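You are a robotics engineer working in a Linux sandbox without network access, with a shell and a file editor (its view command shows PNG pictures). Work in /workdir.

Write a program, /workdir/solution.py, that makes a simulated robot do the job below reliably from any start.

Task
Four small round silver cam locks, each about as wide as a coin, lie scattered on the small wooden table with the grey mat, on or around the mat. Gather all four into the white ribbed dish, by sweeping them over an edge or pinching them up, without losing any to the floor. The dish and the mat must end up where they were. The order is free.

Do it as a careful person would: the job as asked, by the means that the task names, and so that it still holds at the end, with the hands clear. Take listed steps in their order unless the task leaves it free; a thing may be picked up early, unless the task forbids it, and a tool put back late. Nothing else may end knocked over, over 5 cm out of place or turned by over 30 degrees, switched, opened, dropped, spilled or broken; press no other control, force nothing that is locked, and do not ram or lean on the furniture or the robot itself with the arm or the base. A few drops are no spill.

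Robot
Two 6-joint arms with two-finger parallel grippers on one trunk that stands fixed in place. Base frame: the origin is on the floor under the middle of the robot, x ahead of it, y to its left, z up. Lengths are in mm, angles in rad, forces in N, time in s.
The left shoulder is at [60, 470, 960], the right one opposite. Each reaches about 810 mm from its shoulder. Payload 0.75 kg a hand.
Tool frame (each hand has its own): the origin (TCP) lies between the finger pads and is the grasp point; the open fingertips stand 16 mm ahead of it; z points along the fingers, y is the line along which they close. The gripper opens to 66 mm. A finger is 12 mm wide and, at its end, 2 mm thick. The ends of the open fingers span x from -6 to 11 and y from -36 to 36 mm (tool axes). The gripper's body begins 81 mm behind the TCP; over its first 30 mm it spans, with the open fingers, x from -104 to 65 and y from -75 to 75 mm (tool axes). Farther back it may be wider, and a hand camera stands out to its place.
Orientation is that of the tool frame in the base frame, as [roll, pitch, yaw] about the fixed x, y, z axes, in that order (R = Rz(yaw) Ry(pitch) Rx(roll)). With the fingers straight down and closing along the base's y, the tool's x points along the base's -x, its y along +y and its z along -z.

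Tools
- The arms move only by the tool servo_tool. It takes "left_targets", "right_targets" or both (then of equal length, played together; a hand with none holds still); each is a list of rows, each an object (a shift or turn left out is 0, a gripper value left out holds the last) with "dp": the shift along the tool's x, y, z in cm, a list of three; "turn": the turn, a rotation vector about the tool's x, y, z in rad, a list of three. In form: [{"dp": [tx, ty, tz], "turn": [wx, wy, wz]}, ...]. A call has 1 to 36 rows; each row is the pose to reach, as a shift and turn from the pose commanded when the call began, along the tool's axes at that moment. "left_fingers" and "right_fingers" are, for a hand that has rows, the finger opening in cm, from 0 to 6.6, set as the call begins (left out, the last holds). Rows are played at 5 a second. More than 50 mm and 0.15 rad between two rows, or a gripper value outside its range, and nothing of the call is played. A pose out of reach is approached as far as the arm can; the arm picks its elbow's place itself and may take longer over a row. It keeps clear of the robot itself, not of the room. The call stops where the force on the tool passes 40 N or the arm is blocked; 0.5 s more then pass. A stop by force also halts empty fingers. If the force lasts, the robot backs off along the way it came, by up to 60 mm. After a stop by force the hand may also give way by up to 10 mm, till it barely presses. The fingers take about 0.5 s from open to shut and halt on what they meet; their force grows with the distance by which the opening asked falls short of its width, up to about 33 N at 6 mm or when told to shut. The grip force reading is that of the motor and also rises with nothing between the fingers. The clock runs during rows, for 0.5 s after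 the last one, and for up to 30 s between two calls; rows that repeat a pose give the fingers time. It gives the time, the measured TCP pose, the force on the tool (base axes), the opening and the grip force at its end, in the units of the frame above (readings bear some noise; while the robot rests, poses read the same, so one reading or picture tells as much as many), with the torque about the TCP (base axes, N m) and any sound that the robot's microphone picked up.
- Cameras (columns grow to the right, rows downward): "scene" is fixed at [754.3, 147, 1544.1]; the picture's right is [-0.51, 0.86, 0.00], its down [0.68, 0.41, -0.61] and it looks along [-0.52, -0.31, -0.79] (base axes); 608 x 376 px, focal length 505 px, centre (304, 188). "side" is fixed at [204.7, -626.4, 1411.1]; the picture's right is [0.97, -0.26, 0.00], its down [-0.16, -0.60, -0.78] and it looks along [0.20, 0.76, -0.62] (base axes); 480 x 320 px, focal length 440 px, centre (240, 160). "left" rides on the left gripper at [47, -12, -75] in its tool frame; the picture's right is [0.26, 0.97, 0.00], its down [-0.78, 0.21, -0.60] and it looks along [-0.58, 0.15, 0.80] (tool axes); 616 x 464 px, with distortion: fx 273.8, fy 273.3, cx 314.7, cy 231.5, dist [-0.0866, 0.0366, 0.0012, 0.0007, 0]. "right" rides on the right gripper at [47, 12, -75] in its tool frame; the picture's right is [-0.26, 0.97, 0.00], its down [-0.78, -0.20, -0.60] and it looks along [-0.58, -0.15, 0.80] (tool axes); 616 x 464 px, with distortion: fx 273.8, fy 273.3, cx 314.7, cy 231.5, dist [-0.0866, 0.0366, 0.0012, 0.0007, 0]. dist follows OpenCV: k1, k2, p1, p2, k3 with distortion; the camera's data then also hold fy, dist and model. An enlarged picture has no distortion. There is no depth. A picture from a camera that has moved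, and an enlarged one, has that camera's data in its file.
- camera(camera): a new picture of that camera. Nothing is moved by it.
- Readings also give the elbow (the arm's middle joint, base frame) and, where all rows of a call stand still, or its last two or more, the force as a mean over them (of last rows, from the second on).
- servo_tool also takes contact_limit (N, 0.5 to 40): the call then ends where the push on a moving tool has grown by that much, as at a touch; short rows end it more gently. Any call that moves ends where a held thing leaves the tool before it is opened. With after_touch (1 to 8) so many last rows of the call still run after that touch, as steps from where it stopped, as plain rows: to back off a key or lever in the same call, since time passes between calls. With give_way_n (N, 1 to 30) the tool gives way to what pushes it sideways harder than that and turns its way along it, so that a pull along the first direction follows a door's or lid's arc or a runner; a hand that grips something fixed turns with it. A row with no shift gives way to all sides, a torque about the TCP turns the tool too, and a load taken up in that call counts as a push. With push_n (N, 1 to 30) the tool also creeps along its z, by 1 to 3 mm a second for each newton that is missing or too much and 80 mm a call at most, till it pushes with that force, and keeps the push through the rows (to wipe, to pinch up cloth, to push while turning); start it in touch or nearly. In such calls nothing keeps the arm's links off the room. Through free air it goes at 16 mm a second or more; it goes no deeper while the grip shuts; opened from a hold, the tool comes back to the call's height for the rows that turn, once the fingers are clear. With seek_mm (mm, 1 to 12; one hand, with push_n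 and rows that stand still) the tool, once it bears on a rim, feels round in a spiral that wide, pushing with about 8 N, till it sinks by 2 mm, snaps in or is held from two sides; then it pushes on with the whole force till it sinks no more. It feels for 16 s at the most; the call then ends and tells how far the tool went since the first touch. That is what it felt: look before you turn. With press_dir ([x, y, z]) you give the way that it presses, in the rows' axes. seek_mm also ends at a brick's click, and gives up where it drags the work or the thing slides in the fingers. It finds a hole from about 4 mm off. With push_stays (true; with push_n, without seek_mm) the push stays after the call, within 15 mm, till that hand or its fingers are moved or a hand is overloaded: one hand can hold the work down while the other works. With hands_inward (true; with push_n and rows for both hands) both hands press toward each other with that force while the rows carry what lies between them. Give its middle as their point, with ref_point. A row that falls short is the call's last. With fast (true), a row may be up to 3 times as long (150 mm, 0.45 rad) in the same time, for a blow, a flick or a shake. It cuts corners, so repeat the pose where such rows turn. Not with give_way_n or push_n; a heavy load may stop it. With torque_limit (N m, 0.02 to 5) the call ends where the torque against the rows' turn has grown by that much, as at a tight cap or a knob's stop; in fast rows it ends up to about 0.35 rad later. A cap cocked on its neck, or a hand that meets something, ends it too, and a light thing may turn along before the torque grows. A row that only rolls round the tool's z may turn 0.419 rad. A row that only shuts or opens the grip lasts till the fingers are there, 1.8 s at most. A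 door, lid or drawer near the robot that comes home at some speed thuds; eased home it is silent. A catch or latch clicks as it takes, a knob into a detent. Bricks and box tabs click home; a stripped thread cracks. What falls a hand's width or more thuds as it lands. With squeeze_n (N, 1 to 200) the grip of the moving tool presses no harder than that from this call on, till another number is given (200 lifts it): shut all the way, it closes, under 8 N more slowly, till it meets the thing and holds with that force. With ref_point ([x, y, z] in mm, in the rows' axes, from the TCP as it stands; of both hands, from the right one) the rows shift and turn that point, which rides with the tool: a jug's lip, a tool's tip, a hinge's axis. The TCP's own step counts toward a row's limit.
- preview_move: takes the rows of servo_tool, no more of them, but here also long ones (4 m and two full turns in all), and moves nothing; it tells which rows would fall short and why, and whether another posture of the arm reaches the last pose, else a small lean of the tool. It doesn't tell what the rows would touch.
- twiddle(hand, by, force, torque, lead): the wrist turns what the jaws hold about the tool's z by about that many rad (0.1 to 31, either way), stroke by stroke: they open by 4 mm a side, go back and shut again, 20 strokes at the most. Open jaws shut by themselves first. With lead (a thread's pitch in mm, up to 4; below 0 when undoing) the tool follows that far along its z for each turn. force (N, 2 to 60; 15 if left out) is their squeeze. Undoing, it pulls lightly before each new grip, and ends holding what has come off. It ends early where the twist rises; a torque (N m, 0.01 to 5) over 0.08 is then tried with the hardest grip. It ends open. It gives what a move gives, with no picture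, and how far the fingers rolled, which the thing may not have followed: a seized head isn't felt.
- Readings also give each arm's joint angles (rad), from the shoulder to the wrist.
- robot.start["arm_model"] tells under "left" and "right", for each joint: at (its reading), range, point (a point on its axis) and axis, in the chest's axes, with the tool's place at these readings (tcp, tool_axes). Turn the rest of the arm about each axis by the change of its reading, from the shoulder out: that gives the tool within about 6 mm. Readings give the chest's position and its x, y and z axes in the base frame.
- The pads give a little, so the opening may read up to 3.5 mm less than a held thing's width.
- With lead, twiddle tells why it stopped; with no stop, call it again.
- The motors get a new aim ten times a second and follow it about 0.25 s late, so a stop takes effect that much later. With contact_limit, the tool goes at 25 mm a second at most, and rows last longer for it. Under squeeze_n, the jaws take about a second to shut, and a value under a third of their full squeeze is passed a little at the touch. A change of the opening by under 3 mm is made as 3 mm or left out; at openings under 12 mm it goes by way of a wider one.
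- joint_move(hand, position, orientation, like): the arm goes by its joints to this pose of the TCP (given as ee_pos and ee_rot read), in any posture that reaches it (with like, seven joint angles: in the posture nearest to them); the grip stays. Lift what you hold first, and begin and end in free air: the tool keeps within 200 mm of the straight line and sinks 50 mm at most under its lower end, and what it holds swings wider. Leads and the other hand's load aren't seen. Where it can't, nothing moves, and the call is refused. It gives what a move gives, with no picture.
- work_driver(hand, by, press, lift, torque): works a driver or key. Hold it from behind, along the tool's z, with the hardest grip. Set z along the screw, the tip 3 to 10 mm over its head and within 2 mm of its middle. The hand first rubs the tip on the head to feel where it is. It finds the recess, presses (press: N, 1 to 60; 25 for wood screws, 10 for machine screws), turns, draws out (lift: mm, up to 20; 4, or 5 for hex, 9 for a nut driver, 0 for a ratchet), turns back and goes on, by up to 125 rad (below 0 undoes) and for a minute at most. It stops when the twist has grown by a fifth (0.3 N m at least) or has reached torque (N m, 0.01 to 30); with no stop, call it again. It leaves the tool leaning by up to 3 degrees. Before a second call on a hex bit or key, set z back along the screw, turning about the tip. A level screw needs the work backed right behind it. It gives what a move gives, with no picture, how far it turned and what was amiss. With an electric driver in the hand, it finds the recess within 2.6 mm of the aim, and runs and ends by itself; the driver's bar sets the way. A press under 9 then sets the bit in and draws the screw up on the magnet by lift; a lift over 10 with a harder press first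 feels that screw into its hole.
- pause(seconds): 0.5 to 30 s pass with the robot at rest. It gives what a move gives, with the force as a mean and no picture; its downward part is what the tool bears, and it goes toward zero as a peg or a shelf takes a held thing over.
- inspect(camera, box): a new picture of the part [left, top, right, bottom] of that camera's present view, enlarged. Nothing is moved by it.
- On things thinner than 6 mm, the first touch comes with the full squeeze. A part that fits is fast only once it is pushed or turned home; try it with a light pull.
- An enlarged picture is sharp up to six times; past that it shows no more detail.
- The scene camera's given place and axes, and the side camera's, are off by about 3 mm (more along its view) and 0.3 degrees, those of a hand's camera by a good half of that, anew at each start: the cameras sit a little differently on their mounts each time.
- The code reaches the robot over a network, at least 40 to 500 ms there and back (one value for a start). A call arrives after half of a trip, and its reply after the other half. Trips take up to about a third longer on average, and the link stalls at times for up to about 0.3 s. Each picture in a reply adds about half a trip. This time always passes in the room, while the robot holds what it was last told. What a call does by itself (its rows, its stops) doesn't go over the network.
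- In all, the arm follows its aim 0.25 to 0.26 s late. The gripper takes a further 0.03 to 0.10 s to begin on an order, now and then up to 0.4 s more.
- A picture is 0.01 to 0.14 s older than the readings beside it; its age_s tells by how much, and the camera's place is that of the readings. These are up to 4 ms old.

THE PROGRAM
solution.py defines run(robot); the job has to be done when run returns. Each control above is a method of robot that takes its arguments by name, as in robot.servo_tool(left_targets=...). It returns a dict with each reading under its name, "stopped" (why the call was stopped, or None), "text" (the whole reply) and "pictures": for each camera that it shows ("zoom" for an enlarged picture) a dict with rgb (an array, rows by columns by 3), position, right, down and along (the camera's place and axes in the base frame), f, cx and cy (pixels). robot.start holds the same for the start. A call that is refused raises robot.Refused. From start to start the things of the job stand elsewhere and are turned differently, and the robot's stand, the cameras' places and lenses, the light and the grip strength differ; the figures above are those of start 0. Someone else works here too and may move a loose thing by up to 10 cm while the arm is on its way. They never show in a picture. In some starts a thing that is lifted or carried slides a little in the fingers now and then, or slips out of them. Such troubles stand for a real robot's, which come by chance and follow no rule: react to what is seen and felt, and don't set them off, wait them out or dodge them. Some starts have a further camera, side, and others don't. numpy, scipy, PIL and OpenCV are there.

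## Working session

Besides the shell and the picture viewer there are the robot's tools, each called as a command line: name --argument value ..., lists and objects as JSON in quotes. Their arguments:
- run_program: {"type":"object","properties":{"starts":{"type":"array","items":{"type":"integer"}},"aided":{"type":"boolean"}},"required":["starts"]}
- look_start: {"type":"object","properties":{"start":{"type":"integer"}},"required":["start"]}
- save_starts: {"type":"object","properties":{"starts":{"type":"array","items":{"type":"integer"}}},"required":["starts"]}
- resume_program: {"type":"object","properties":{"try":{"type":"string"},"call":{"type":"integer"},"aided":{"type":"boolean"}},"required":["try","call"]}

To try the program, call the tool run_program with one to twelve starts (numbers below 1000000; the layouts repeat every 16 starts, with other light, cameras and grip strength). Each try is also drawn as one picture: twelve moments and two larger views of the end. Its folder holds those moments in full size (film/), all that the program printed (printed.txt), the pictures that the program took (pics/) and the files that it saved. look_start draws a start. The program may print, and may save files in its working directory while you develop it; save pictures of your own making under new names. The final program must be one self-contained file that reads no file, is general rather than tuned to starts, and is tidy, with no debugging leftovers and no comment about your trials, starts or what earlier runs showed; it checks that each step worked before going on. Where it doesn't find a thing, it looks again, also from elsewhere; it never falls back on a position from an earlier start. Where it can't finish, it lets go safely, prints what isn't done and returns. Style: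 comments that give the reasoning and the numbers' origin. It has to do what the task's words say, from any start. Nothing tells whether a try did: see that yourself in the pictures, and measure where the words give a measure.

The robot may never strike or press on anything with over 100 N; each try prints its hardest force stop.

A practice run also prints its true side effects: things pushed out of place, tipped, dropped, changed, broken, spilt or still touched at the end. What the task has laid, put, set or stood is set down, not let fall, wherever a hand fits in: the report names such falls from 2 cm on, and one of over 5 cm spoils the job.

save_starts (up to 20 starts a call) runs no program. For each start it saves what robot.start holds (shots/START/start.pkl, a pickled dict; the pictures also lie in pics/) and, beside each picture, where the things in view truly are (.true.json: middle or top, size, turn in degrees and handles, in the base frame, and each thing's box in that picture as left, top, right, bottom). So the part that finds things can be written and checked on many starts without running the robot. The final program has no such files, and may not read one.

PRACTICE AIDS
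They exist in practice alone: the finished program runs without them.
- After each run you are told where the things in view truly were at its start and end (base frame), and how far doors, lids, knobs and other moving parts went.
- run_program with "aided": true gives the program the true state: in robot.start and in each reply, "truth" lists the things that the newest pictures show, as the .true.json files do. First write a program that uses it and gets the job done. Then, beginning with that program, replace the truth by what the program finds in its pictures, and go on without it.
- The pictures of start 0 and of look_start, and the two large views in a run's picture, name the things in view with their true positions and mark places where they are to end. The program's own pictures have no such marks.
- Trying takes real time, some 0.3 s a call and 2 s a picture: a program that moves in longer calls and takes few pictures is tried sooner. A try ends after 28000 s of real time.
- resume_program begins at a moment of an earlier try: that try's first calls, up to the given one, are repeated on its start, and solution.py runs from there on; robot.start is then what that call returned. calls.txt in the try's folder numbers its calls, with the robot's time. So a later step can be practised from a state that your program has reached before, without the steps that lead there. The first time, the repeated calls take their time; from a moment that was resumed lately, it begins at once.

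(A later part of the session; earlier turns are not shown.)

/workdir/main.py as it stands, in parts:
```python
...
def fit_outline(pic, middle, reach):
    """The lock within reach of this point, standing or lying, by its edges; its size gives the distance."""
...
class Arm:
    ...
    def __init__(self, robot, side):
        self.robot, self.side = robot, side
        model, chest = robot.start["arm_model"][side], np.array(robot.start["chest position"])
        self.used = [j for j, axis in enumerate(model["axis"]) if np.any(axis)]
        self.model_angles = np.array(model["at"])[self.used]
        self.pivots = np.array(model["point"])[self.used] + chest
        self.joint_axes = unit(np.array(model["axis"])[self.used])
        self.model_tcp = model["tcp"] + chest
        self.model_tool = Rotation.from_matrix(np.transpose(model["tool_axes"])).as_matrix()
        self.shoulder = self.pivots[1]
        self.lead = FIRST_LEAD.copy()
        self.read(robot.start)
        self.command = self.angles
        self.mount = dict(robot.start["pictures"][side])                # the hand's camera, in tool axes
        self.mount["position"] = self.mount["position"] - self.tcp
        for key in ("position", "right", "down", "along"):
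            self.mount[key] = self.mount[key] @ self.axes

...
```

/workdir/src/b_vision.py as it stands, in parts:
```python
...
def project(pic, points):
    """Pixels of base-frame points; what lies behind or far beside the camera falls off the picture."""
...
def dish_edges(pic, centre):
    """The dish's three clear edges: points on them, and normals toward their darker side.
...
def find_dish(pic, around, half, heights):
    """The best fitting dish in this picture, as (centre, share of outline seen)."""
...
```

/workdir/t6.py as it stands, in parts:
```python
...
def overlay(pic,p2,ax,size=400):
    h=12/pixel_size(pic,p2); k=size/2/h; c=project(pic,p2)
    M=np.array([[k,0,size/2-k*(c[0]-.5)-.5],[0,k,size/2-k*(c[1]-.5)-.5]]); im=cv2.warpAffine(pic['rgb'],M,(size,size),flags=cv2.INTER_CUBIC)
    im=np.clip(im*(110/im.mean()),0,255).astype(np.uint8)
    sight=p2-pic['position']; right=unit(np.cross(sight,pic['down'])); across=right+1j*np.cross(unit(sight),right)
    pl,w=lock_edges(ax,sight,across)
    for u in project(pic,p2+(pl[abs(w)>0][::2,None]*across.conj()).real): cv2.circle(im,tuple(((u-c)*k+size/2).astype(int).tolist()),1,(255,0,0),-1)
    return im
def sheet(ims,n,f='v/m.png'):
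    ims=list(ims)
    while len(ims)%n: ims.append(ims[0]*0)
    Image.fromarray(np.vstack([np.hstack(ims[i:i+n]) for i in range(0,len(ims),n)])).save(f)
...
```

View /workdir/runs/009_start8/film.png

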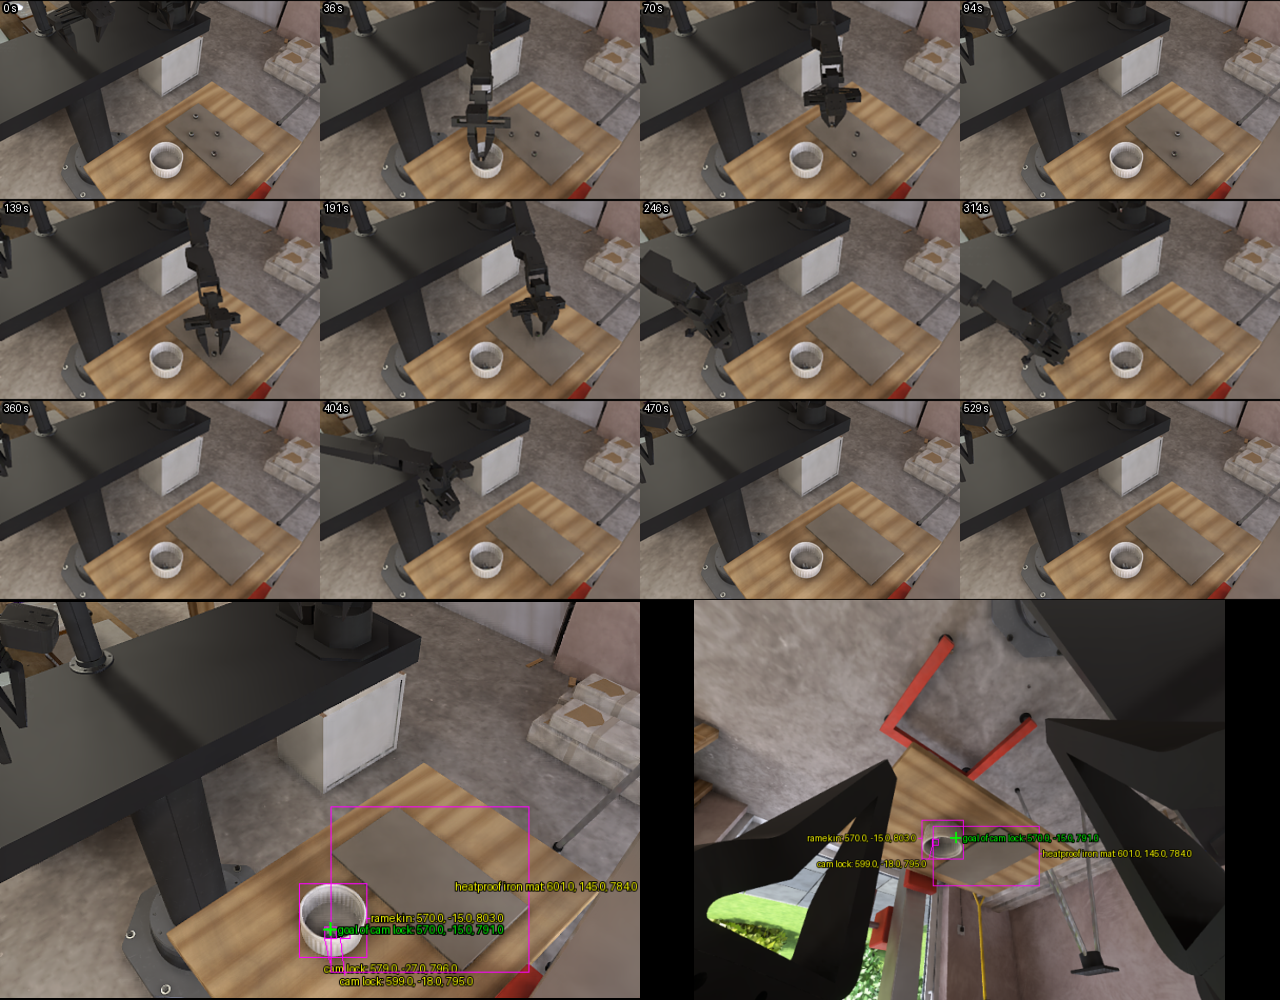

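```bash
cd /workdir && cat t6.py | head -60; cat mont.py; python - <<'E'
import pickle
L=pickle.load(open('runs/009_start5/log.pkl','rb'))
for i,(n,a,r) in enumerate(L[:60]): print(i,n,a if n!='note' else a[0], list(r['pictures']) if r and 'pictures' in r else '')
print([r for n,a,r in L if n=='inspect'][0]['truth'])
E
ls -la runs/009_start5/log.pkl
```

```text
import pickle,sys
from main import *
from PIL import Image
np.set_printoptions(suppress=True,linewidth=200,precision=1)
def overlay(pic,p2,ax,size=400):
    h=12/pixel_size(pic,p2); k=size/2/h; c=project(pic,p2)
    M=np.array([[k,0,size/2-k*(c[0]-.5)-.5],[0,k,size/2-k*(c[1]-.5)-.5]]); im=cv2.warpAffine(pic['rgb'],M,(size,size),flags=cv2.INTER_CUBIC)
    im=np.clip(im*(110/im.mean()),0,255).astype(np.uint8)
    sight=p2-pic['position']; right=unit(np.cross(sight,pic['down'])); across=right+1j*np.cross(unit(sight),right)
    pl,w=lock_edges(ax,sight,across)
    for u in project(pic,p2+(pl[abs(w)>0][::2,None]*across.conj()).real): cv2.circle(im,tuple(((u-c)*k+size/2).astype(int).tolist()),1,(255,0,0),-1)
    return im
def sheet(ims,n,f='v/m.png'):
    ims=list(ims)
    while len(ims)%n: ims.append(ims[0]*0)
    Image.fromarray(np.vstack([np.hstack(ims[i:i+n]) for i in range(0,len(ims),n)])).save(f)
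if __name__=='__main__':
  ims=[]
  L=pickle.load(open('runs/008_start22/log.pkl','rb'))
  for i,e in enumerate(L):
    if e[0]=='inspect' and L[i-1][0]=='note' and L[i-1][1][0]=='target':
        pic=e[2]['pictures']['zoom']; ref=L[i-1][1][1]; s,p,ax=fit_outline(pic,ref,14)
        if s>.4: ims.append(overlay(pic,p,ax,480))
  sheet(ims[2:],3)
import sys,cv2,numpy as np
def mont(ims,cols,out,scale=1.0):
    H=max(i.shape[0] for i in ims); W=max(i.shape[1] for i in ims)
    ims=[cv2.copyMakeBorder(i,0,H-i.shape[0],0,W-i.shape[1],cv2.BORDER_CONSTANT) for i in ims]
    while len(ims)%cols: ims.append(ims[0]*0)
    m=np.vstack([np.hstack(ims[i:i+cols]) for i in range(0,len(ims),cols)])
    if scale!=1: m=cv2.resize(m,None,fx=scale,fy=scale,interpolation=cv2.INTER_AREA if scale<1 else cv2.INTER_CUBIC)
    cv2.imwrite(out,m)
if __name__=='__main__':
    out,cols,scale=sys.argv[1],int(sys.argv[2]),float(sys.argv[3])
    ims=[]
    for f in sys.argv[4:]:
        i=cv2.imread(f); cv2.putText(i,f.split('/')[-1][:-4],(3,14),0,0.5,(0,255,255),1); ims.append(i)
    mont(ims,cols,out,scale)
0 start None ['scene', 'right', 'left', 'side']
1 servo_tool {} []
2 joint_move {'hand': 'left', 'position': [np.float64(250.1), np.float64(235.0), np.float64(1050.1)], 'orientation': [np.float64(3.141592653589793), np.float64(0.15000000000000013), np.float64(2.2507051816672545)]} []
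3 servo_tool {} []
4 joint_move {'hand': 'right', 'position': [np.float64(250.1), np.float64(-235.0), np.float64(1050.1)], 'orientation': [np.float64(-3.141592653589793), np.float64(0.15000000000000013), np.float64(-2.2507051816672545)]} []
5 camera {'camera': 'scene'} ['scene']
6 camera {'camera': 'side'} ['side']
7 note dish 
8 inspect {'camera': 'scene', 'box': [202, 220, 368, 323]} ['zoom']
9 inspect {'camera': 'scene', 'box': [161, 288, 304, 376]} ['zoom']
10 inspect {'camera': 'scene', 'box': [129, 190, 275, 280]} ['zoom']
11 inspect {'camera': 'scene', 'box': [47, 251, 236, 368]} ['zoom']
12 inspect {'camera': 'scene', 'box': [288, 255, 479, 373]} ['zoom']
13 note locks 
14 note chosen 
15 servo_tool {'left_fingers': 3.2} []
16 inspect {'camera': 'left', 'box': [212, 53, 412, 203]} ['zoom']
17 servo_tool {} []
18 joint_move {'hand': 'left', 'position': [np.float64(250.1), np.float64(235.0), np.float64(1050.1)], 'orientation': [np.float64(3.141592653589793), np.float64(0.15000000000000013), np.float64(2.2507051816672545)]} []
19 camera {'camera': 'scene'} ['scene']
20 camera {'camera': 'side'} ['side']
21 note dish 
22 inspect {'camera': 'scene', 'box': [202, 220, 368, 323]} ['zoom']
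23 inspect {'camera': 'scene', 'box': [161, 288, 304, 376]} ['zoom']
24 inspect {'camera': 'scene', 'box': [129, 190, 275, 280]} ['zoom']
25 inspect {'camera': 'scene', 'box': [47, 251, 236, 368]} ['zoom']
26 inspect {'camera': 'scene', 'box': [288, 255, 479, 373]} ['zoom']
27 note locks 
28 note chosen 
29 servo_tool {'left_fingers': 3.2} []
30 inspect {'camera': 'left', 'box': [212, 36, 423, 194]} ['zoom']
31 note lock 
32 servo_tool {} []
33 inspect {'camera': 'left', 'box': [258, 118, 375, 207]} ['zoom']
34 note lock 
35 servo_tool {} []
36 servo_tool {} []
37 inspect {'camera': 'left', 'box': [264, 148, 369, 227]} ['zoom']
38 note lock 
39 note miss 
40 servo_tool {'squeeze_n': 20, 'left_fingers': 0.0} []
41 servo_tool {} []
42 servo_tool {} []
43 servo_tool {} []
44 inspect {'camera': 'left', 'box': [71, 0, 616, 410]} ['zoom']
45 note rim 
46 servo_tool {} []
47 servo_tool {} []
48 servo_tool {} []
49 servo_tool {} []
50 note release 
51 servo_tool {'left_fingers': 2.0} []
52 servo_tool {} []
53 servo_tool {'left_fingers': 6.6} []
54 inspect {'camera': 'left', 'box': [192, 0, 401, 157]} ['zoom']
55 note inside 
56 servo_tool {} []
57 joint_move {'hand': 'left', 'position': [np.float64(250.1), np.float64(235.0), np.float64(1050.1)], 'orientation': [np.float64(3.141592653589793), np.float64(0.15000000000000013), np.float64(2.2507051816672545)]} []
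58 camera {'camera': 'scene'} ['scene']
59 camera {'camera': 'side'} ['side']
[{'name': 'cam lock', 'centre': [640.0, 109.0, 794.0], 'size': [15.0, 15.0, 12.0], 'yaw': -90.0, 'tilt': 0, 'foot_top_z': [788.0, 800.0]}, {'name': 'ramekin', 'centre': [570.0, -11.0, 803.0], 'size': [90.0, 88.0, 46.0], 'yaw': 0.0, 'tilt': 0, 'foot_top_z': [780.0, 826.0]}, {'name': 'cam lock', 'centre': [600.0, 169.0, 794.0], 'size': [15.0, 15.0, 12.0], 'yaw': -90.0, 'tilt': 0, 'foot_top_z': [788.0, 800.0]}, {'name': 'cam lock', 'centre': [550.0, 109.0, 794.0], 'size': [15.0, 15.0, 12.0], 'yaw': -90.0, 'tilt': 0, 'foot_top_z': [788.0, 800.0]}, {'name': 'cam lock', 'centre': [510.0, 169.0, 794.0], 'size': [15.0, 15.0, 12.0], 'yaw': -90.0, 'tilt': 0, 'foot_top_z': [788.0, 800.0]}, {'name': 'heatproof iron mat', 'centre': [600.0, 149.0, 784.0], 'size': [150.0, 260.0, 8.0], 'yaw': -90.0, 'tilt': 0, 'foot_top_z': [780.0, 788.0]}]
-rw-r--r-- 1 agent agent 143404315 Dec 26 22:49 runs/009_start5/log.pkl
```

```bash
cd /workdir && cat > ds.py <<'E'
# collect zoom pictures with truth from aided runs: ds.py run_dirs...
import pickle,sys,os,numpy as np,hashlib
os.makedirs('ds',exist_ok=True)
for d in sys.argv[1:]:
    L=pickle.load(open(d+'/log.pkl','rb')); out=[]; seen=set(); known={}
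    for i,(n,a,r) in enumerate(L):
        if n=='inspect' and 'truth' in r:
            pic=r['pictures']['zoom']; T=[(np.array(o['centre']),o['tilt']) for o in r['truth'] if o['name']=='cam lock']
            dish=[np.array(o['centre']) for o in r['truth'] if o['name']=='ramekin']
            key=(a['camera'],tuple(np.round(np.array(a['box'])/6)),tuple(np.round(pic['position']/5)),tuple(sorted(tuple(np.round(t[0]/4)) for t in T)))
            if key in seen: continue
            seen.add(key)
            nxt=[e[1] for e in L[i+1:i+2] if e[0]=='note']
            out.append(dict(cam=a['camera'],pic=pic,locks=T,dish=dish[0] if dish else None,i=i,note=nxt[0] if nxt else None,run=os.path.basename(d)))
    pickle.dump(out,open('ds/'+os.path.basename(d)+'.pkl','wb')); print(d,len(out))
E
python ds.py runs/009_start3 runs/009_start5 runs/009_start7 runs/009_start8; cat > t10.py <<'E'
from t6 import *
ims=[]
for run in ('009_start3','009_start5','009_start8','009_start7'):
    D=pickle.load(open(f'ds/{run}.pkl','rb')); n=0
    for e in D:
        if e['cam'] in('left','right') and e['note'] and e['note'][0]=='lock':
            m,p,ax=e['note'][1],e['note'][2],e['note'][4]
            true=any(np.linalg.norm(p-t[0])<14 for t in e['locks'])
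            if (not true or m<0.63) and n<6:
                im=overlay(e['pic'],p,ax,250); cv2.putText(im,f"{run[-1]} {e['i']} {'T' if true else 'F'} {m:.2f}",(3,14),0,.5,(255,255,0),1); ims.append(im); n+=1
sheet(ims,5)
E
python t10.py
```

```text
runs/009_start3 43
runs/009_start5 77
runs/009_start7 28
runs/009_start8 142
```

View /workdir/v/m.png

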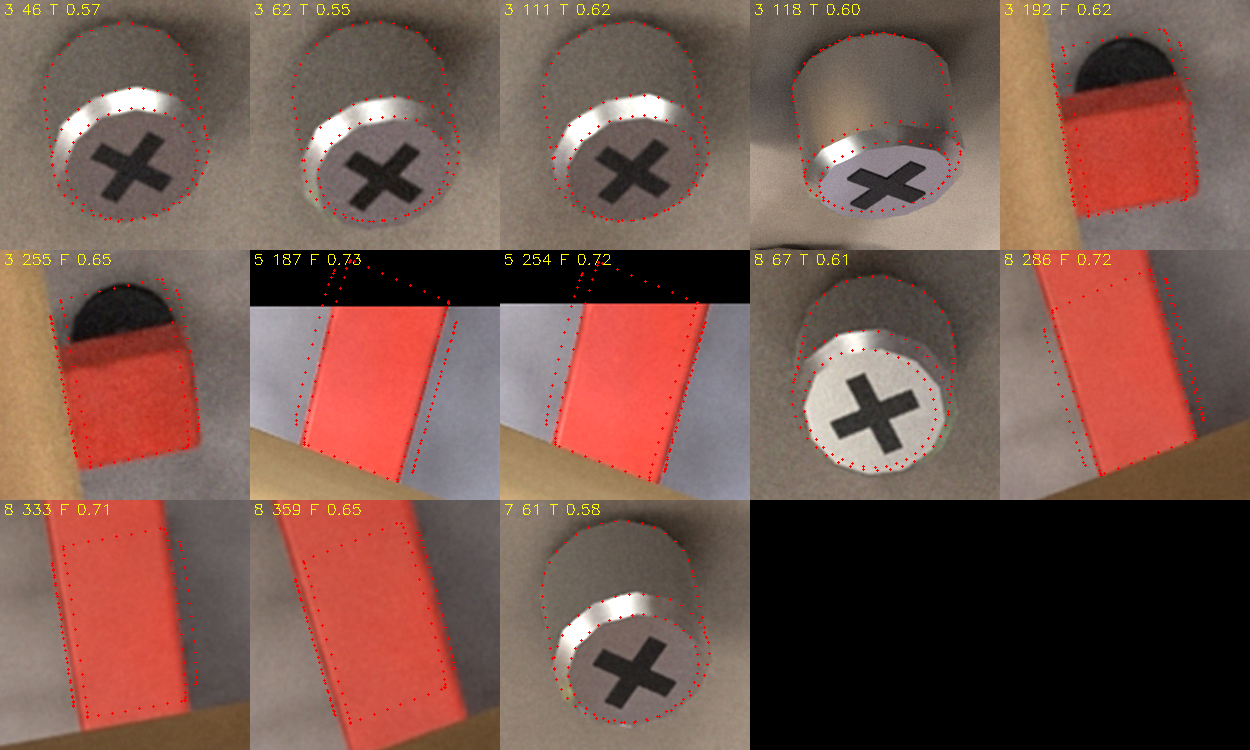

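```bash
cd /workdir && cat > t10.py <<'E'
from t6 import *
ims=[]
def show(e,p,reach=8,tag=''):
    l=fit_outline(e['pic'],p,reach); im=overlay(e['pic'],l.middle,l.axis,250); cv2.putText(im,f"{e['run'][-1]} {e['i']} {e['cam']} {l.match:.2f}",(3,14),0,.5,(255,255,0),1); ims.append(im)
def inview(pic,p):
    u=project(pic,p); return (u>0).all() and (u<pic['rgb'].shape[1::-1]).all()
for run in ('009_start3','009_start8','009_start7'):
    D=pickle.load(open(f'ds/{run}.pkl','rb'))
    for e in [e for e in D if e['cam'] in('scene','side')][:8]:
        for t,_ in e['locks']:
            if inview(e['pic'],t) and len(ims)<24: show(e,t.astype(float),14)
e=[e for e in D if e['cam']=='right'][-1]; show(e,np.array([571,38,787.]))
sheet(ims,5)
E
python t10.py
```

```text
(no output)
```

View /workdir/v/m.png

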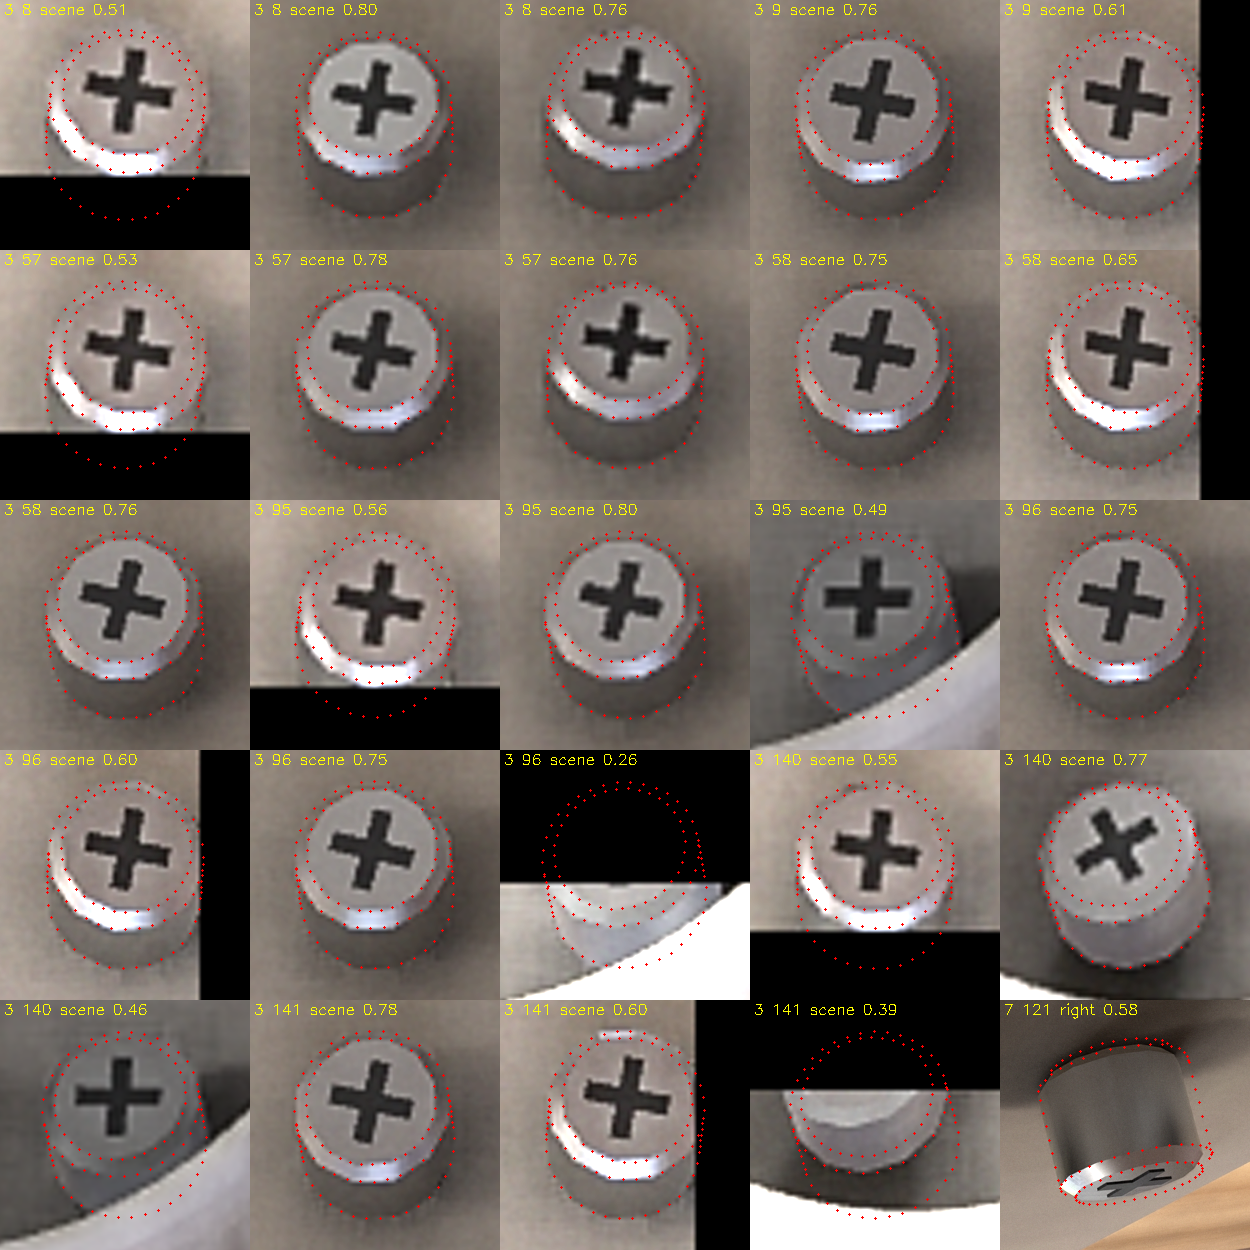

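```bash
cd /workdir && cat > t11.py <<'E'
from t6 import *
ims=[]
for run in ('009_start8','009_start5','009_start3'):
    D=pickle.load(open(f'ds/{run}.pkl','rb'))
    for kind,n in (('rim',1),('inside',3 if run[-1]=='5' else 1)):
      for e in [e for e in D if e['note'] and e['note'][0]==kind][:5][-n:]:
        pic=e['pic']; im=pic['rgb'].copy()
        d,share=find_dish(pic,e['dish']+[0,0,21],25,[824])
        for u in project(pic,dish_edges(pic,d)[0]): cv2.circle(im,tuple(u.astype(int).tolist()),2,(255,0,0),-1)
        cv2.putText(im,f"{run[-1]} {e['i']} {kind} {share:.2f} {d-e['dish']-[0,0,21]}",(3,20),0,.6,(255,255,0),2); ims.append(cv2.resize(im,None,fx=.75,fy=.75,interpolation=cv2.INTER_AREA))
sheet(ims,3)
r=pickle.load(open('shots/0/start.pkl','rb')); print(r['arm_model']['left']['range'], r['arm_model']['right']['range'])
E
python t11.py
```

```text
[[-3.05433, 3.05433], [-1.81514, 1.22173], [0.0, 0.0], [0.03491, 3.10669], [-3.05433, 3.05433], [-1.8326, 2.19911], [-3.05433, 3.05433]] [[-3.05433, 3.05433], [-1.81514, 1.22173], [0.0, 0.0], [0.03491, 3.10669], [-3.05433, 3.05433], [-1.8326, 2.19911], [-3.05433, 3.05433]]
```

View /workdir/v/m.png

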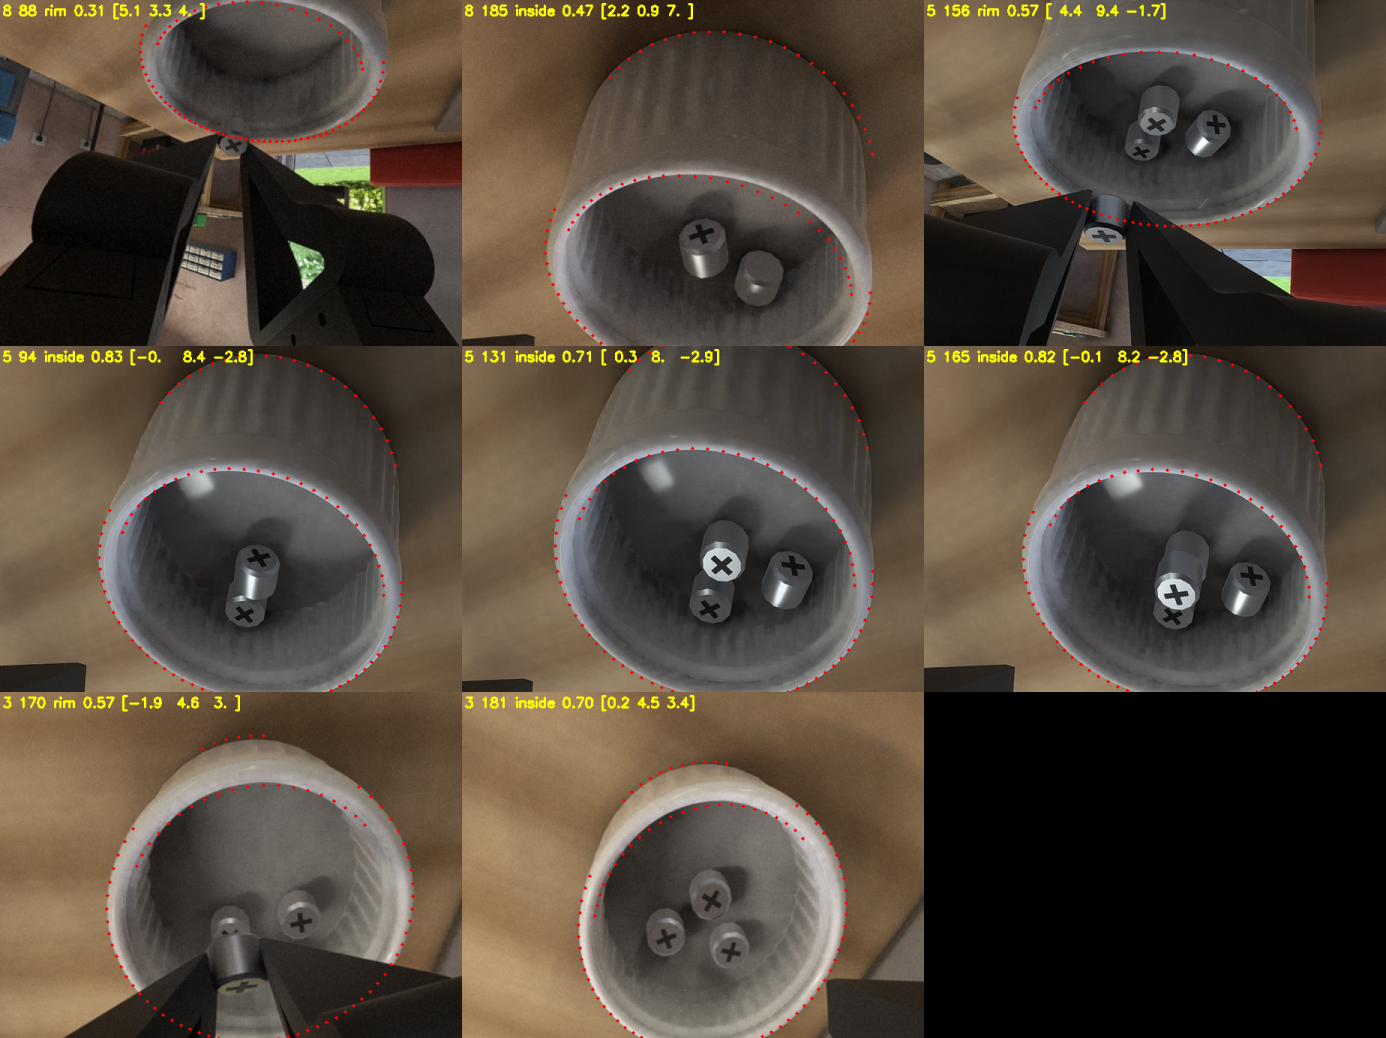

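```bash
cd /workdir && grep -v "stops so far" runs/009_start8/printed.txt | grep -B9 -A5 -i "force\|stopped" | cut -c1-230 | head -40; grep -v "stops so far" runs/009_start7/printed.txt | cut -c1-200 | head -60
```

```text
[265] t294.5 r to [ 250. -235. 1050.] miss rtz [-1.9 -0.1  4.7] rot 1.1 q4 1.92 F [ 2. -2. -9.] w 32.0 lead [  2 -25 -14   2   2   1]
   # dish 0.94 [568.6 -20.  821.2]
   # locks [(array([ 417., -172.,  791.]), np.float64(0.48)), (array([ 418., -127.,  791.]), np.float64(0.47))]
   # chosen right [ 417.1 -171.7  790.5] 10.00
[281] t304.4 r to [ 412. -171.  869.] miss rtz [-2.2  0.3 -8. ] rot 0.7 q4 1.66 F [-16.  -0.   2.] w 32.0 lead [ -4  -3 -19   1   3   1]
      truth [(255.0, 240.0, 1034.0, 15), (579.0, -27.0, 796.0, 90), (599.0, -18.0, 795.0, 90)]
   # lock 0.65 [ 424.2 -157.6  726.8] [  7.1  14.1 -63.7] [ 0.1  1.  -0. ]
[283] t310.4 r to [ 426. -166.  869.] miss rtz [ 1.1 -0.5 -1.9] rot 0.3 q4 1.57 F [-17.   2.   0.] w 32.0 lead [ -1  -6 -10   1  -3   0]
[284] t313.5 r to [ 424. -157.  765.] miss rtz [ 6.7 -2.4 32.6] rot 2.3 q4 1.62 F [4. 1. 0.] w 32.0 lead [0 0 0 0 0 0]
the right arm stopped: stopped in row 13 (right hand): the force on the tool passed its limit at 43 N (the readings are from after the stop); the commanded pose is now the measured one
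[285] t316.5 r to [ 431. -155.  868.] miss rtz [ 3.  -0.7  9.4] rot 1.1 q4 1.56 F [-0.  1. -9.] w 29.2 lead [  1 -29  -4   1  -6   3]
[286] t319.9 r to [ 250. -235. 1050.] miss rtz [-2.2  0.9  7.9] rot 1.7 q4 1.91 F [ 3. -2. -8.] w 29.2 lead [-2 -7 -9  5 -1 -4]
   # dish 0.97 [568.6 -20.2 821. ]
   # locks [(array([ 418., -138.,  791.]), np.float64(0.52)), (array([ 417., -170.,  791.]), np.float64(0.5))]
   # chosen right [ 418.  -137.5  790.5] 10.00
[1] t3.3 l to [ 250.  235. 1050.] miss rtz [-3.4  1.4  5.6] rot 1.6 q4 1.92 F [13. -1.  6.] w 66.0 lead [ 2 -8  1  3  1 -1]
[3] t7.8 r to [ 250. -235. 1050.] miss rtz [-3.   0.1  5. ] rot 1.2 q4 1.92 F [12.  1.  6.] w 66.0 lead [  0 -14   5  -2  -4   3]
   # dish 0.98 [ 541.4 -139.5  822.1]
   # locks [(array([611., -22., 791.]), np.float64(0.65)), (array([481.,  37., 791.]), np.float64(0.74)), (array([521., -23., 791.]), np.float64(0.68)), (array([571.,  38., 791.]), np.float64(0.65))]
   # chosen right [521.  -23.  791.1] 25.00
[10] t18.7 r to [506. -37. 871.] miss rtz [ -3.4   0.1 -10.3] rot 1.3 q4 1.11 F [-24.   0.   1.] w 32.0 lead [ -4  -5 -14   3   0   0]
      truth [(480.0, 40.0, 794.0, 0), (520.0, -20.0, 794.0, 0), (570.0, 40.0, 794.0, 0), (610.0, -20.0, 794.0, 0)]
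   # lock 0.70 [523.3 -25.7 787.2] [ 2.3 -2.7 -3.9] [0. 0. 1.]
[12] t21.5 r to [506. -37. 871.] miss rtz [-1.1  1.3 -3.8] rot 0.5 q4 1.09 F [-6. -1. -7.] w 32.0 lead [  2 -42 -13  -7   0   6]
[13] t24.0 r to [520. -28. 826.] miss rtz [-1.3 -1.6 -3.8] rot 0.5 q4 1.00 F [-23.  -0.   3.] w 32.0 lead [ -1  -6 -12  -4 -11   2]
   # lock 0.81 [523.2 -25.3 790.6] [-0.1  0.4  3.3] [-0.  0.  1.]
[15] t26.4 r to [520. -27. 816.] miss rtz [-2.6  0.3 -4.8] rot 0.6 q4 1.01 F [ 4. -1.  5.] w 32.0 lead [  1  -7   4  -3 -10   3]
[16] t28.3 r to [520. -27. 816.] miss rtz [3.5 1.3 2.1] rot 0.6 q4 0.99 F [-7. -0. -5.] w 32.0 lead [ -1 -46   2   0  -9  -1]
[17] t29.9 r to [520. -27. 816.] miss rtz [ 0.5  0.9 -1.8] rot 0.2 q4 1.00 F [23.  1. -4.] w 32.0 lead [ -3 -47   7   0  -4  -2]
[18] t32.0 r to [520. -27. 803.] miss rtz [-1.8 -1.4 -1. ] rot 0.2 q4 1.02 F [-8. -0.  8.] w 32.0 lead [ 0 -1 -4 -3 -5  6]
   # lock 0.81 [522.8 -24.3 791. ] [-0.4  1.   0.4] [-0.  0.  1.]
   # miss -2.16 -1.41
[20] t34.6 r to [520. -26. 817.] miss rtz [-3.2 -0.4 -9.5] rot 1.1 q4 1.00 F [-1. -1. -9.] w 32.0 lead [  2 -58  -7   3  -2  -1]
[21] t36.7 r to [520. -26. 817.] miss rtz [-0.7  1.  -3.6] rot 0.4 q4 1.00 F [-0. -0. -9.] w 32.0 lead [  1 -59  -6  -4  -8   0]
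[22] t38.3 r to [520. -26. 817.] miss rtz [ 0.2 -0.5  3.7] rot 0.4 q4 1.01 F [28.  1. -6.] w 32.0 lead [  1 -48 -11   3   2   0]
[23] t39.9 r to [520. -26. 817.] miss rtz [-1.5 -0.5 -2.7] rot 0.5 q4 1.00 F [-18.  -1.   4.] w 32.0 lead [ 1 -8 -8  6 -3 -7]
[24] t42.0 r to [520. -26. 804.] miss rtz [-0.6  0.7 -0.8] rot 0.3 q4 1.01 F [ 5. -0.  6.] w 32.0 lead [  1  -8   6   2 -11   0]
   # lock 0.82 [522.8 -24.5 791.1] [ 0.  -0.1  0.1] [-0.  0.  1.]
   # miss -0.51 -0.93
[27] t47.9 r to [519. -26. 855.] miss rtz [-1.8  0.3 -5.3] rot 0.5 q4 0.98 F [ -1.   1. -10.] w 13.8 lead [  0 -56 -14   6   2  -7]
[28] t49.5 r to [519. -26. 855.] miss rtz [-0.6  0.3 -1.8] rot 0.3 q4 0.97 F [-1. -0. -9.] w 13.8 lead [ -3 -55 -14   5   1  -3]
[29] t52.7 r to [ 548. -126.  855.] miss rtz [-2.5 -1.  -1.1] rot 0.4 q4 1.14 F [18. -1. -7.] w 13.8 lead [  0 -49  -7   0   5  -2]
      truth [(480.0, 40.0, 794.0, 0), (548.0, -125.0, 847.0, 4), (570.0, 40.0, 794.0, 0), (610.0, -20.0, 794.0, 0)]
   # rim 0.49 [ 541.7 -143.3  821.6] 1.23
[31] t55.3 r to [ 548. -130.  844.] miss rtz [ 0.9 -0.3  2.4] rot 0.3 q4 1.15 F [ 5. -1.  5.] w 13.8 lead [ 0 -4  0  3 -8 -4]
[32] t58.2 r to [ 548. -130.  816.] miss rtz [ 0.5 -0.5 -1.7] rot 0.2 q4 1.17 F [ 2. -1.  6.] w 13.8 lead [ 0 -8 -1  3 -2 -5]
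[33] t60.2 r to [ 548. -130.  804.] miss rtz [-0.  -0.1 -0.3] rot 0.3 q4 1.17 F [-2.  0.  5.] w 13.8 lead [ 1 -8  1  0 -6  3]
   # release [  8.   15.9 -28.8] -0.32
[35] t65.5 r to [ 548. -130.  868.] miss rtz [ 0.1  0.8 -0.2] rot 0.1 q4 1.12 F [ 2. -0. -9.] w 19.7 lead [  0 -52 -13   0   3   2]
[36] t68.2 r to [ 537. -158.  926.] miss rtz [-0.6  0.9  1.6] rot 0.1 q4 0.99 F [-1. -0. -8.] w 66.0 lead [  1 -46 -16  -1   3  -1]
      truth [(480.0, 40.0, 794.0, 0), (549.0, -127.0, 794.0, 0), (570.0, 40.0, 794.0, 0), (610.0, -20.0, 794.0, 0)]
   # inside 0.94 [[  7.7  11.4 -29.4]]
[38] t72.8 r to [ 250. -235. 1050.] miss rtz [-2.9  0.9  6.8] rot 1.4 q4 1.91 F [15. -2.  4.] w 66.0 lead [  3 -26  -3  -6   4   4]
   # dish 0.94 [ 542.3 -142.7  822.2]
   # locks [(array([611., -22., 791.]), np.float64(0.64)), (array([481.,  37., 791.]), np.float64(0.75)), (array([571.,  38., 791.]), np.float64(0.7))]
   # chosen right [480.6  37.  791.1] 28.00
[45] t82.7 r to [466.  19. 871.] miss rtz [-0.8  1.6 -1.6] rot 0.3 q4 1.07 F [-7.  0.  3.] w 32.0 lead [ -2  -9 -14  -2   2   2]
   # lock 0.58 [483.9  33.2 786.5] [ 3.2 -3.8 -4.6] [0.  0.1 1. ]
[47] t85.7 r to [481.  30. 825.] miss rtz [-0.1  0.7  0.3] rot 0.3 q4 0.96 F [-25.   1.   4.] w 32.0 lead [ -2  -9  -9  -3 -11   5]
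      truth [(471.0, -37.0, 794.0, 0), (549.0, -127.0, 794.0, 0), (570.0, 40.0, 794.0, 0), (610.0, -20.0, 794.0, 0)]
the lock is not where it was seen
[49] t88.9 r to [480.  30. 868.] miss rtz [-1.9 -0.7 -2.3] rot 0.5 q4 0.93 F [-1. -0. -9.] w 32.0 lead [ -2 -49 -23   5   6  -7]
[50] t93.6 r to [ 250. -235. 1050.] miss rtz [-2.8  0.1  7.5] rot 1.4 q4 1.91 F [14. -1.  4.] w 32.0 lead [  5 -25  -1  -3   2   6]
   # dish 0.95 [ 542.3 -142.8  822.1]
   # locks [(array([611., -22., 791.]), np.float64(0.64)), (array([472., -40., 791.]), np.float64(0.7)), (array([571.,  38., 791.]), np.float64(0.67))]
   # chosen right [471.9 -40.1 791.1] 13.00
[57] t103.2 r to [466. -46. 870.] miss rtz [-0.4 -0.1  3.9] rot 0.1 q4 1.04 F [-26.   0.  -1.] w 32.0 lead [ -2  -3 -15   0  -4   1]
   # lock 0.66 [475.  -45.6 790.6] [ 3.1 -5.5 -0.6] [0. 0. 1.]
[59] t106.4 r to [475. -45. 828.] miss rtz [1.2 0.6 0.4] rot 0.2 q4 1.04 F [-22.  -0.   2.] w 32.0 lead [ -3  -7 -12   3  -7   0]
   # lock 0.70 [474.9 -42.9 790.2] [-0.   2.7 -0.4] [-0.  0.  1.]
[61] t109.1 r to [475. -43. 815.] miss rtz [ 2.2 -0.4  3. ] rot 0.6 q4 1.03 F [-1. -0.  4.] w 32.0 lead [ 2 -4 -8  3 -4  0]
[62] t110.7 r to [475. -43. 815.] miss rtz [-1.8  0.1 -3.1] rot 0.4 q4 1.04 F [-15.  -1.   2.] w 32.0 lead [ 1 -7 -6  5  0 -2]
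[63] t112.8 r to [475. -43. 802.] miss rtz [-0.8  0.4  0.3] rot 0.4 q4 1.04 F [-19.  -0.   5.] w 32.0 lead [  1  -8   0   2 -16  -4]
   # lock 0.72 [474.3 -42.2 791.5] [-0.7  0.7  1.3] [-0.  0.  1.]
   # miss -0.78 -1.04
```

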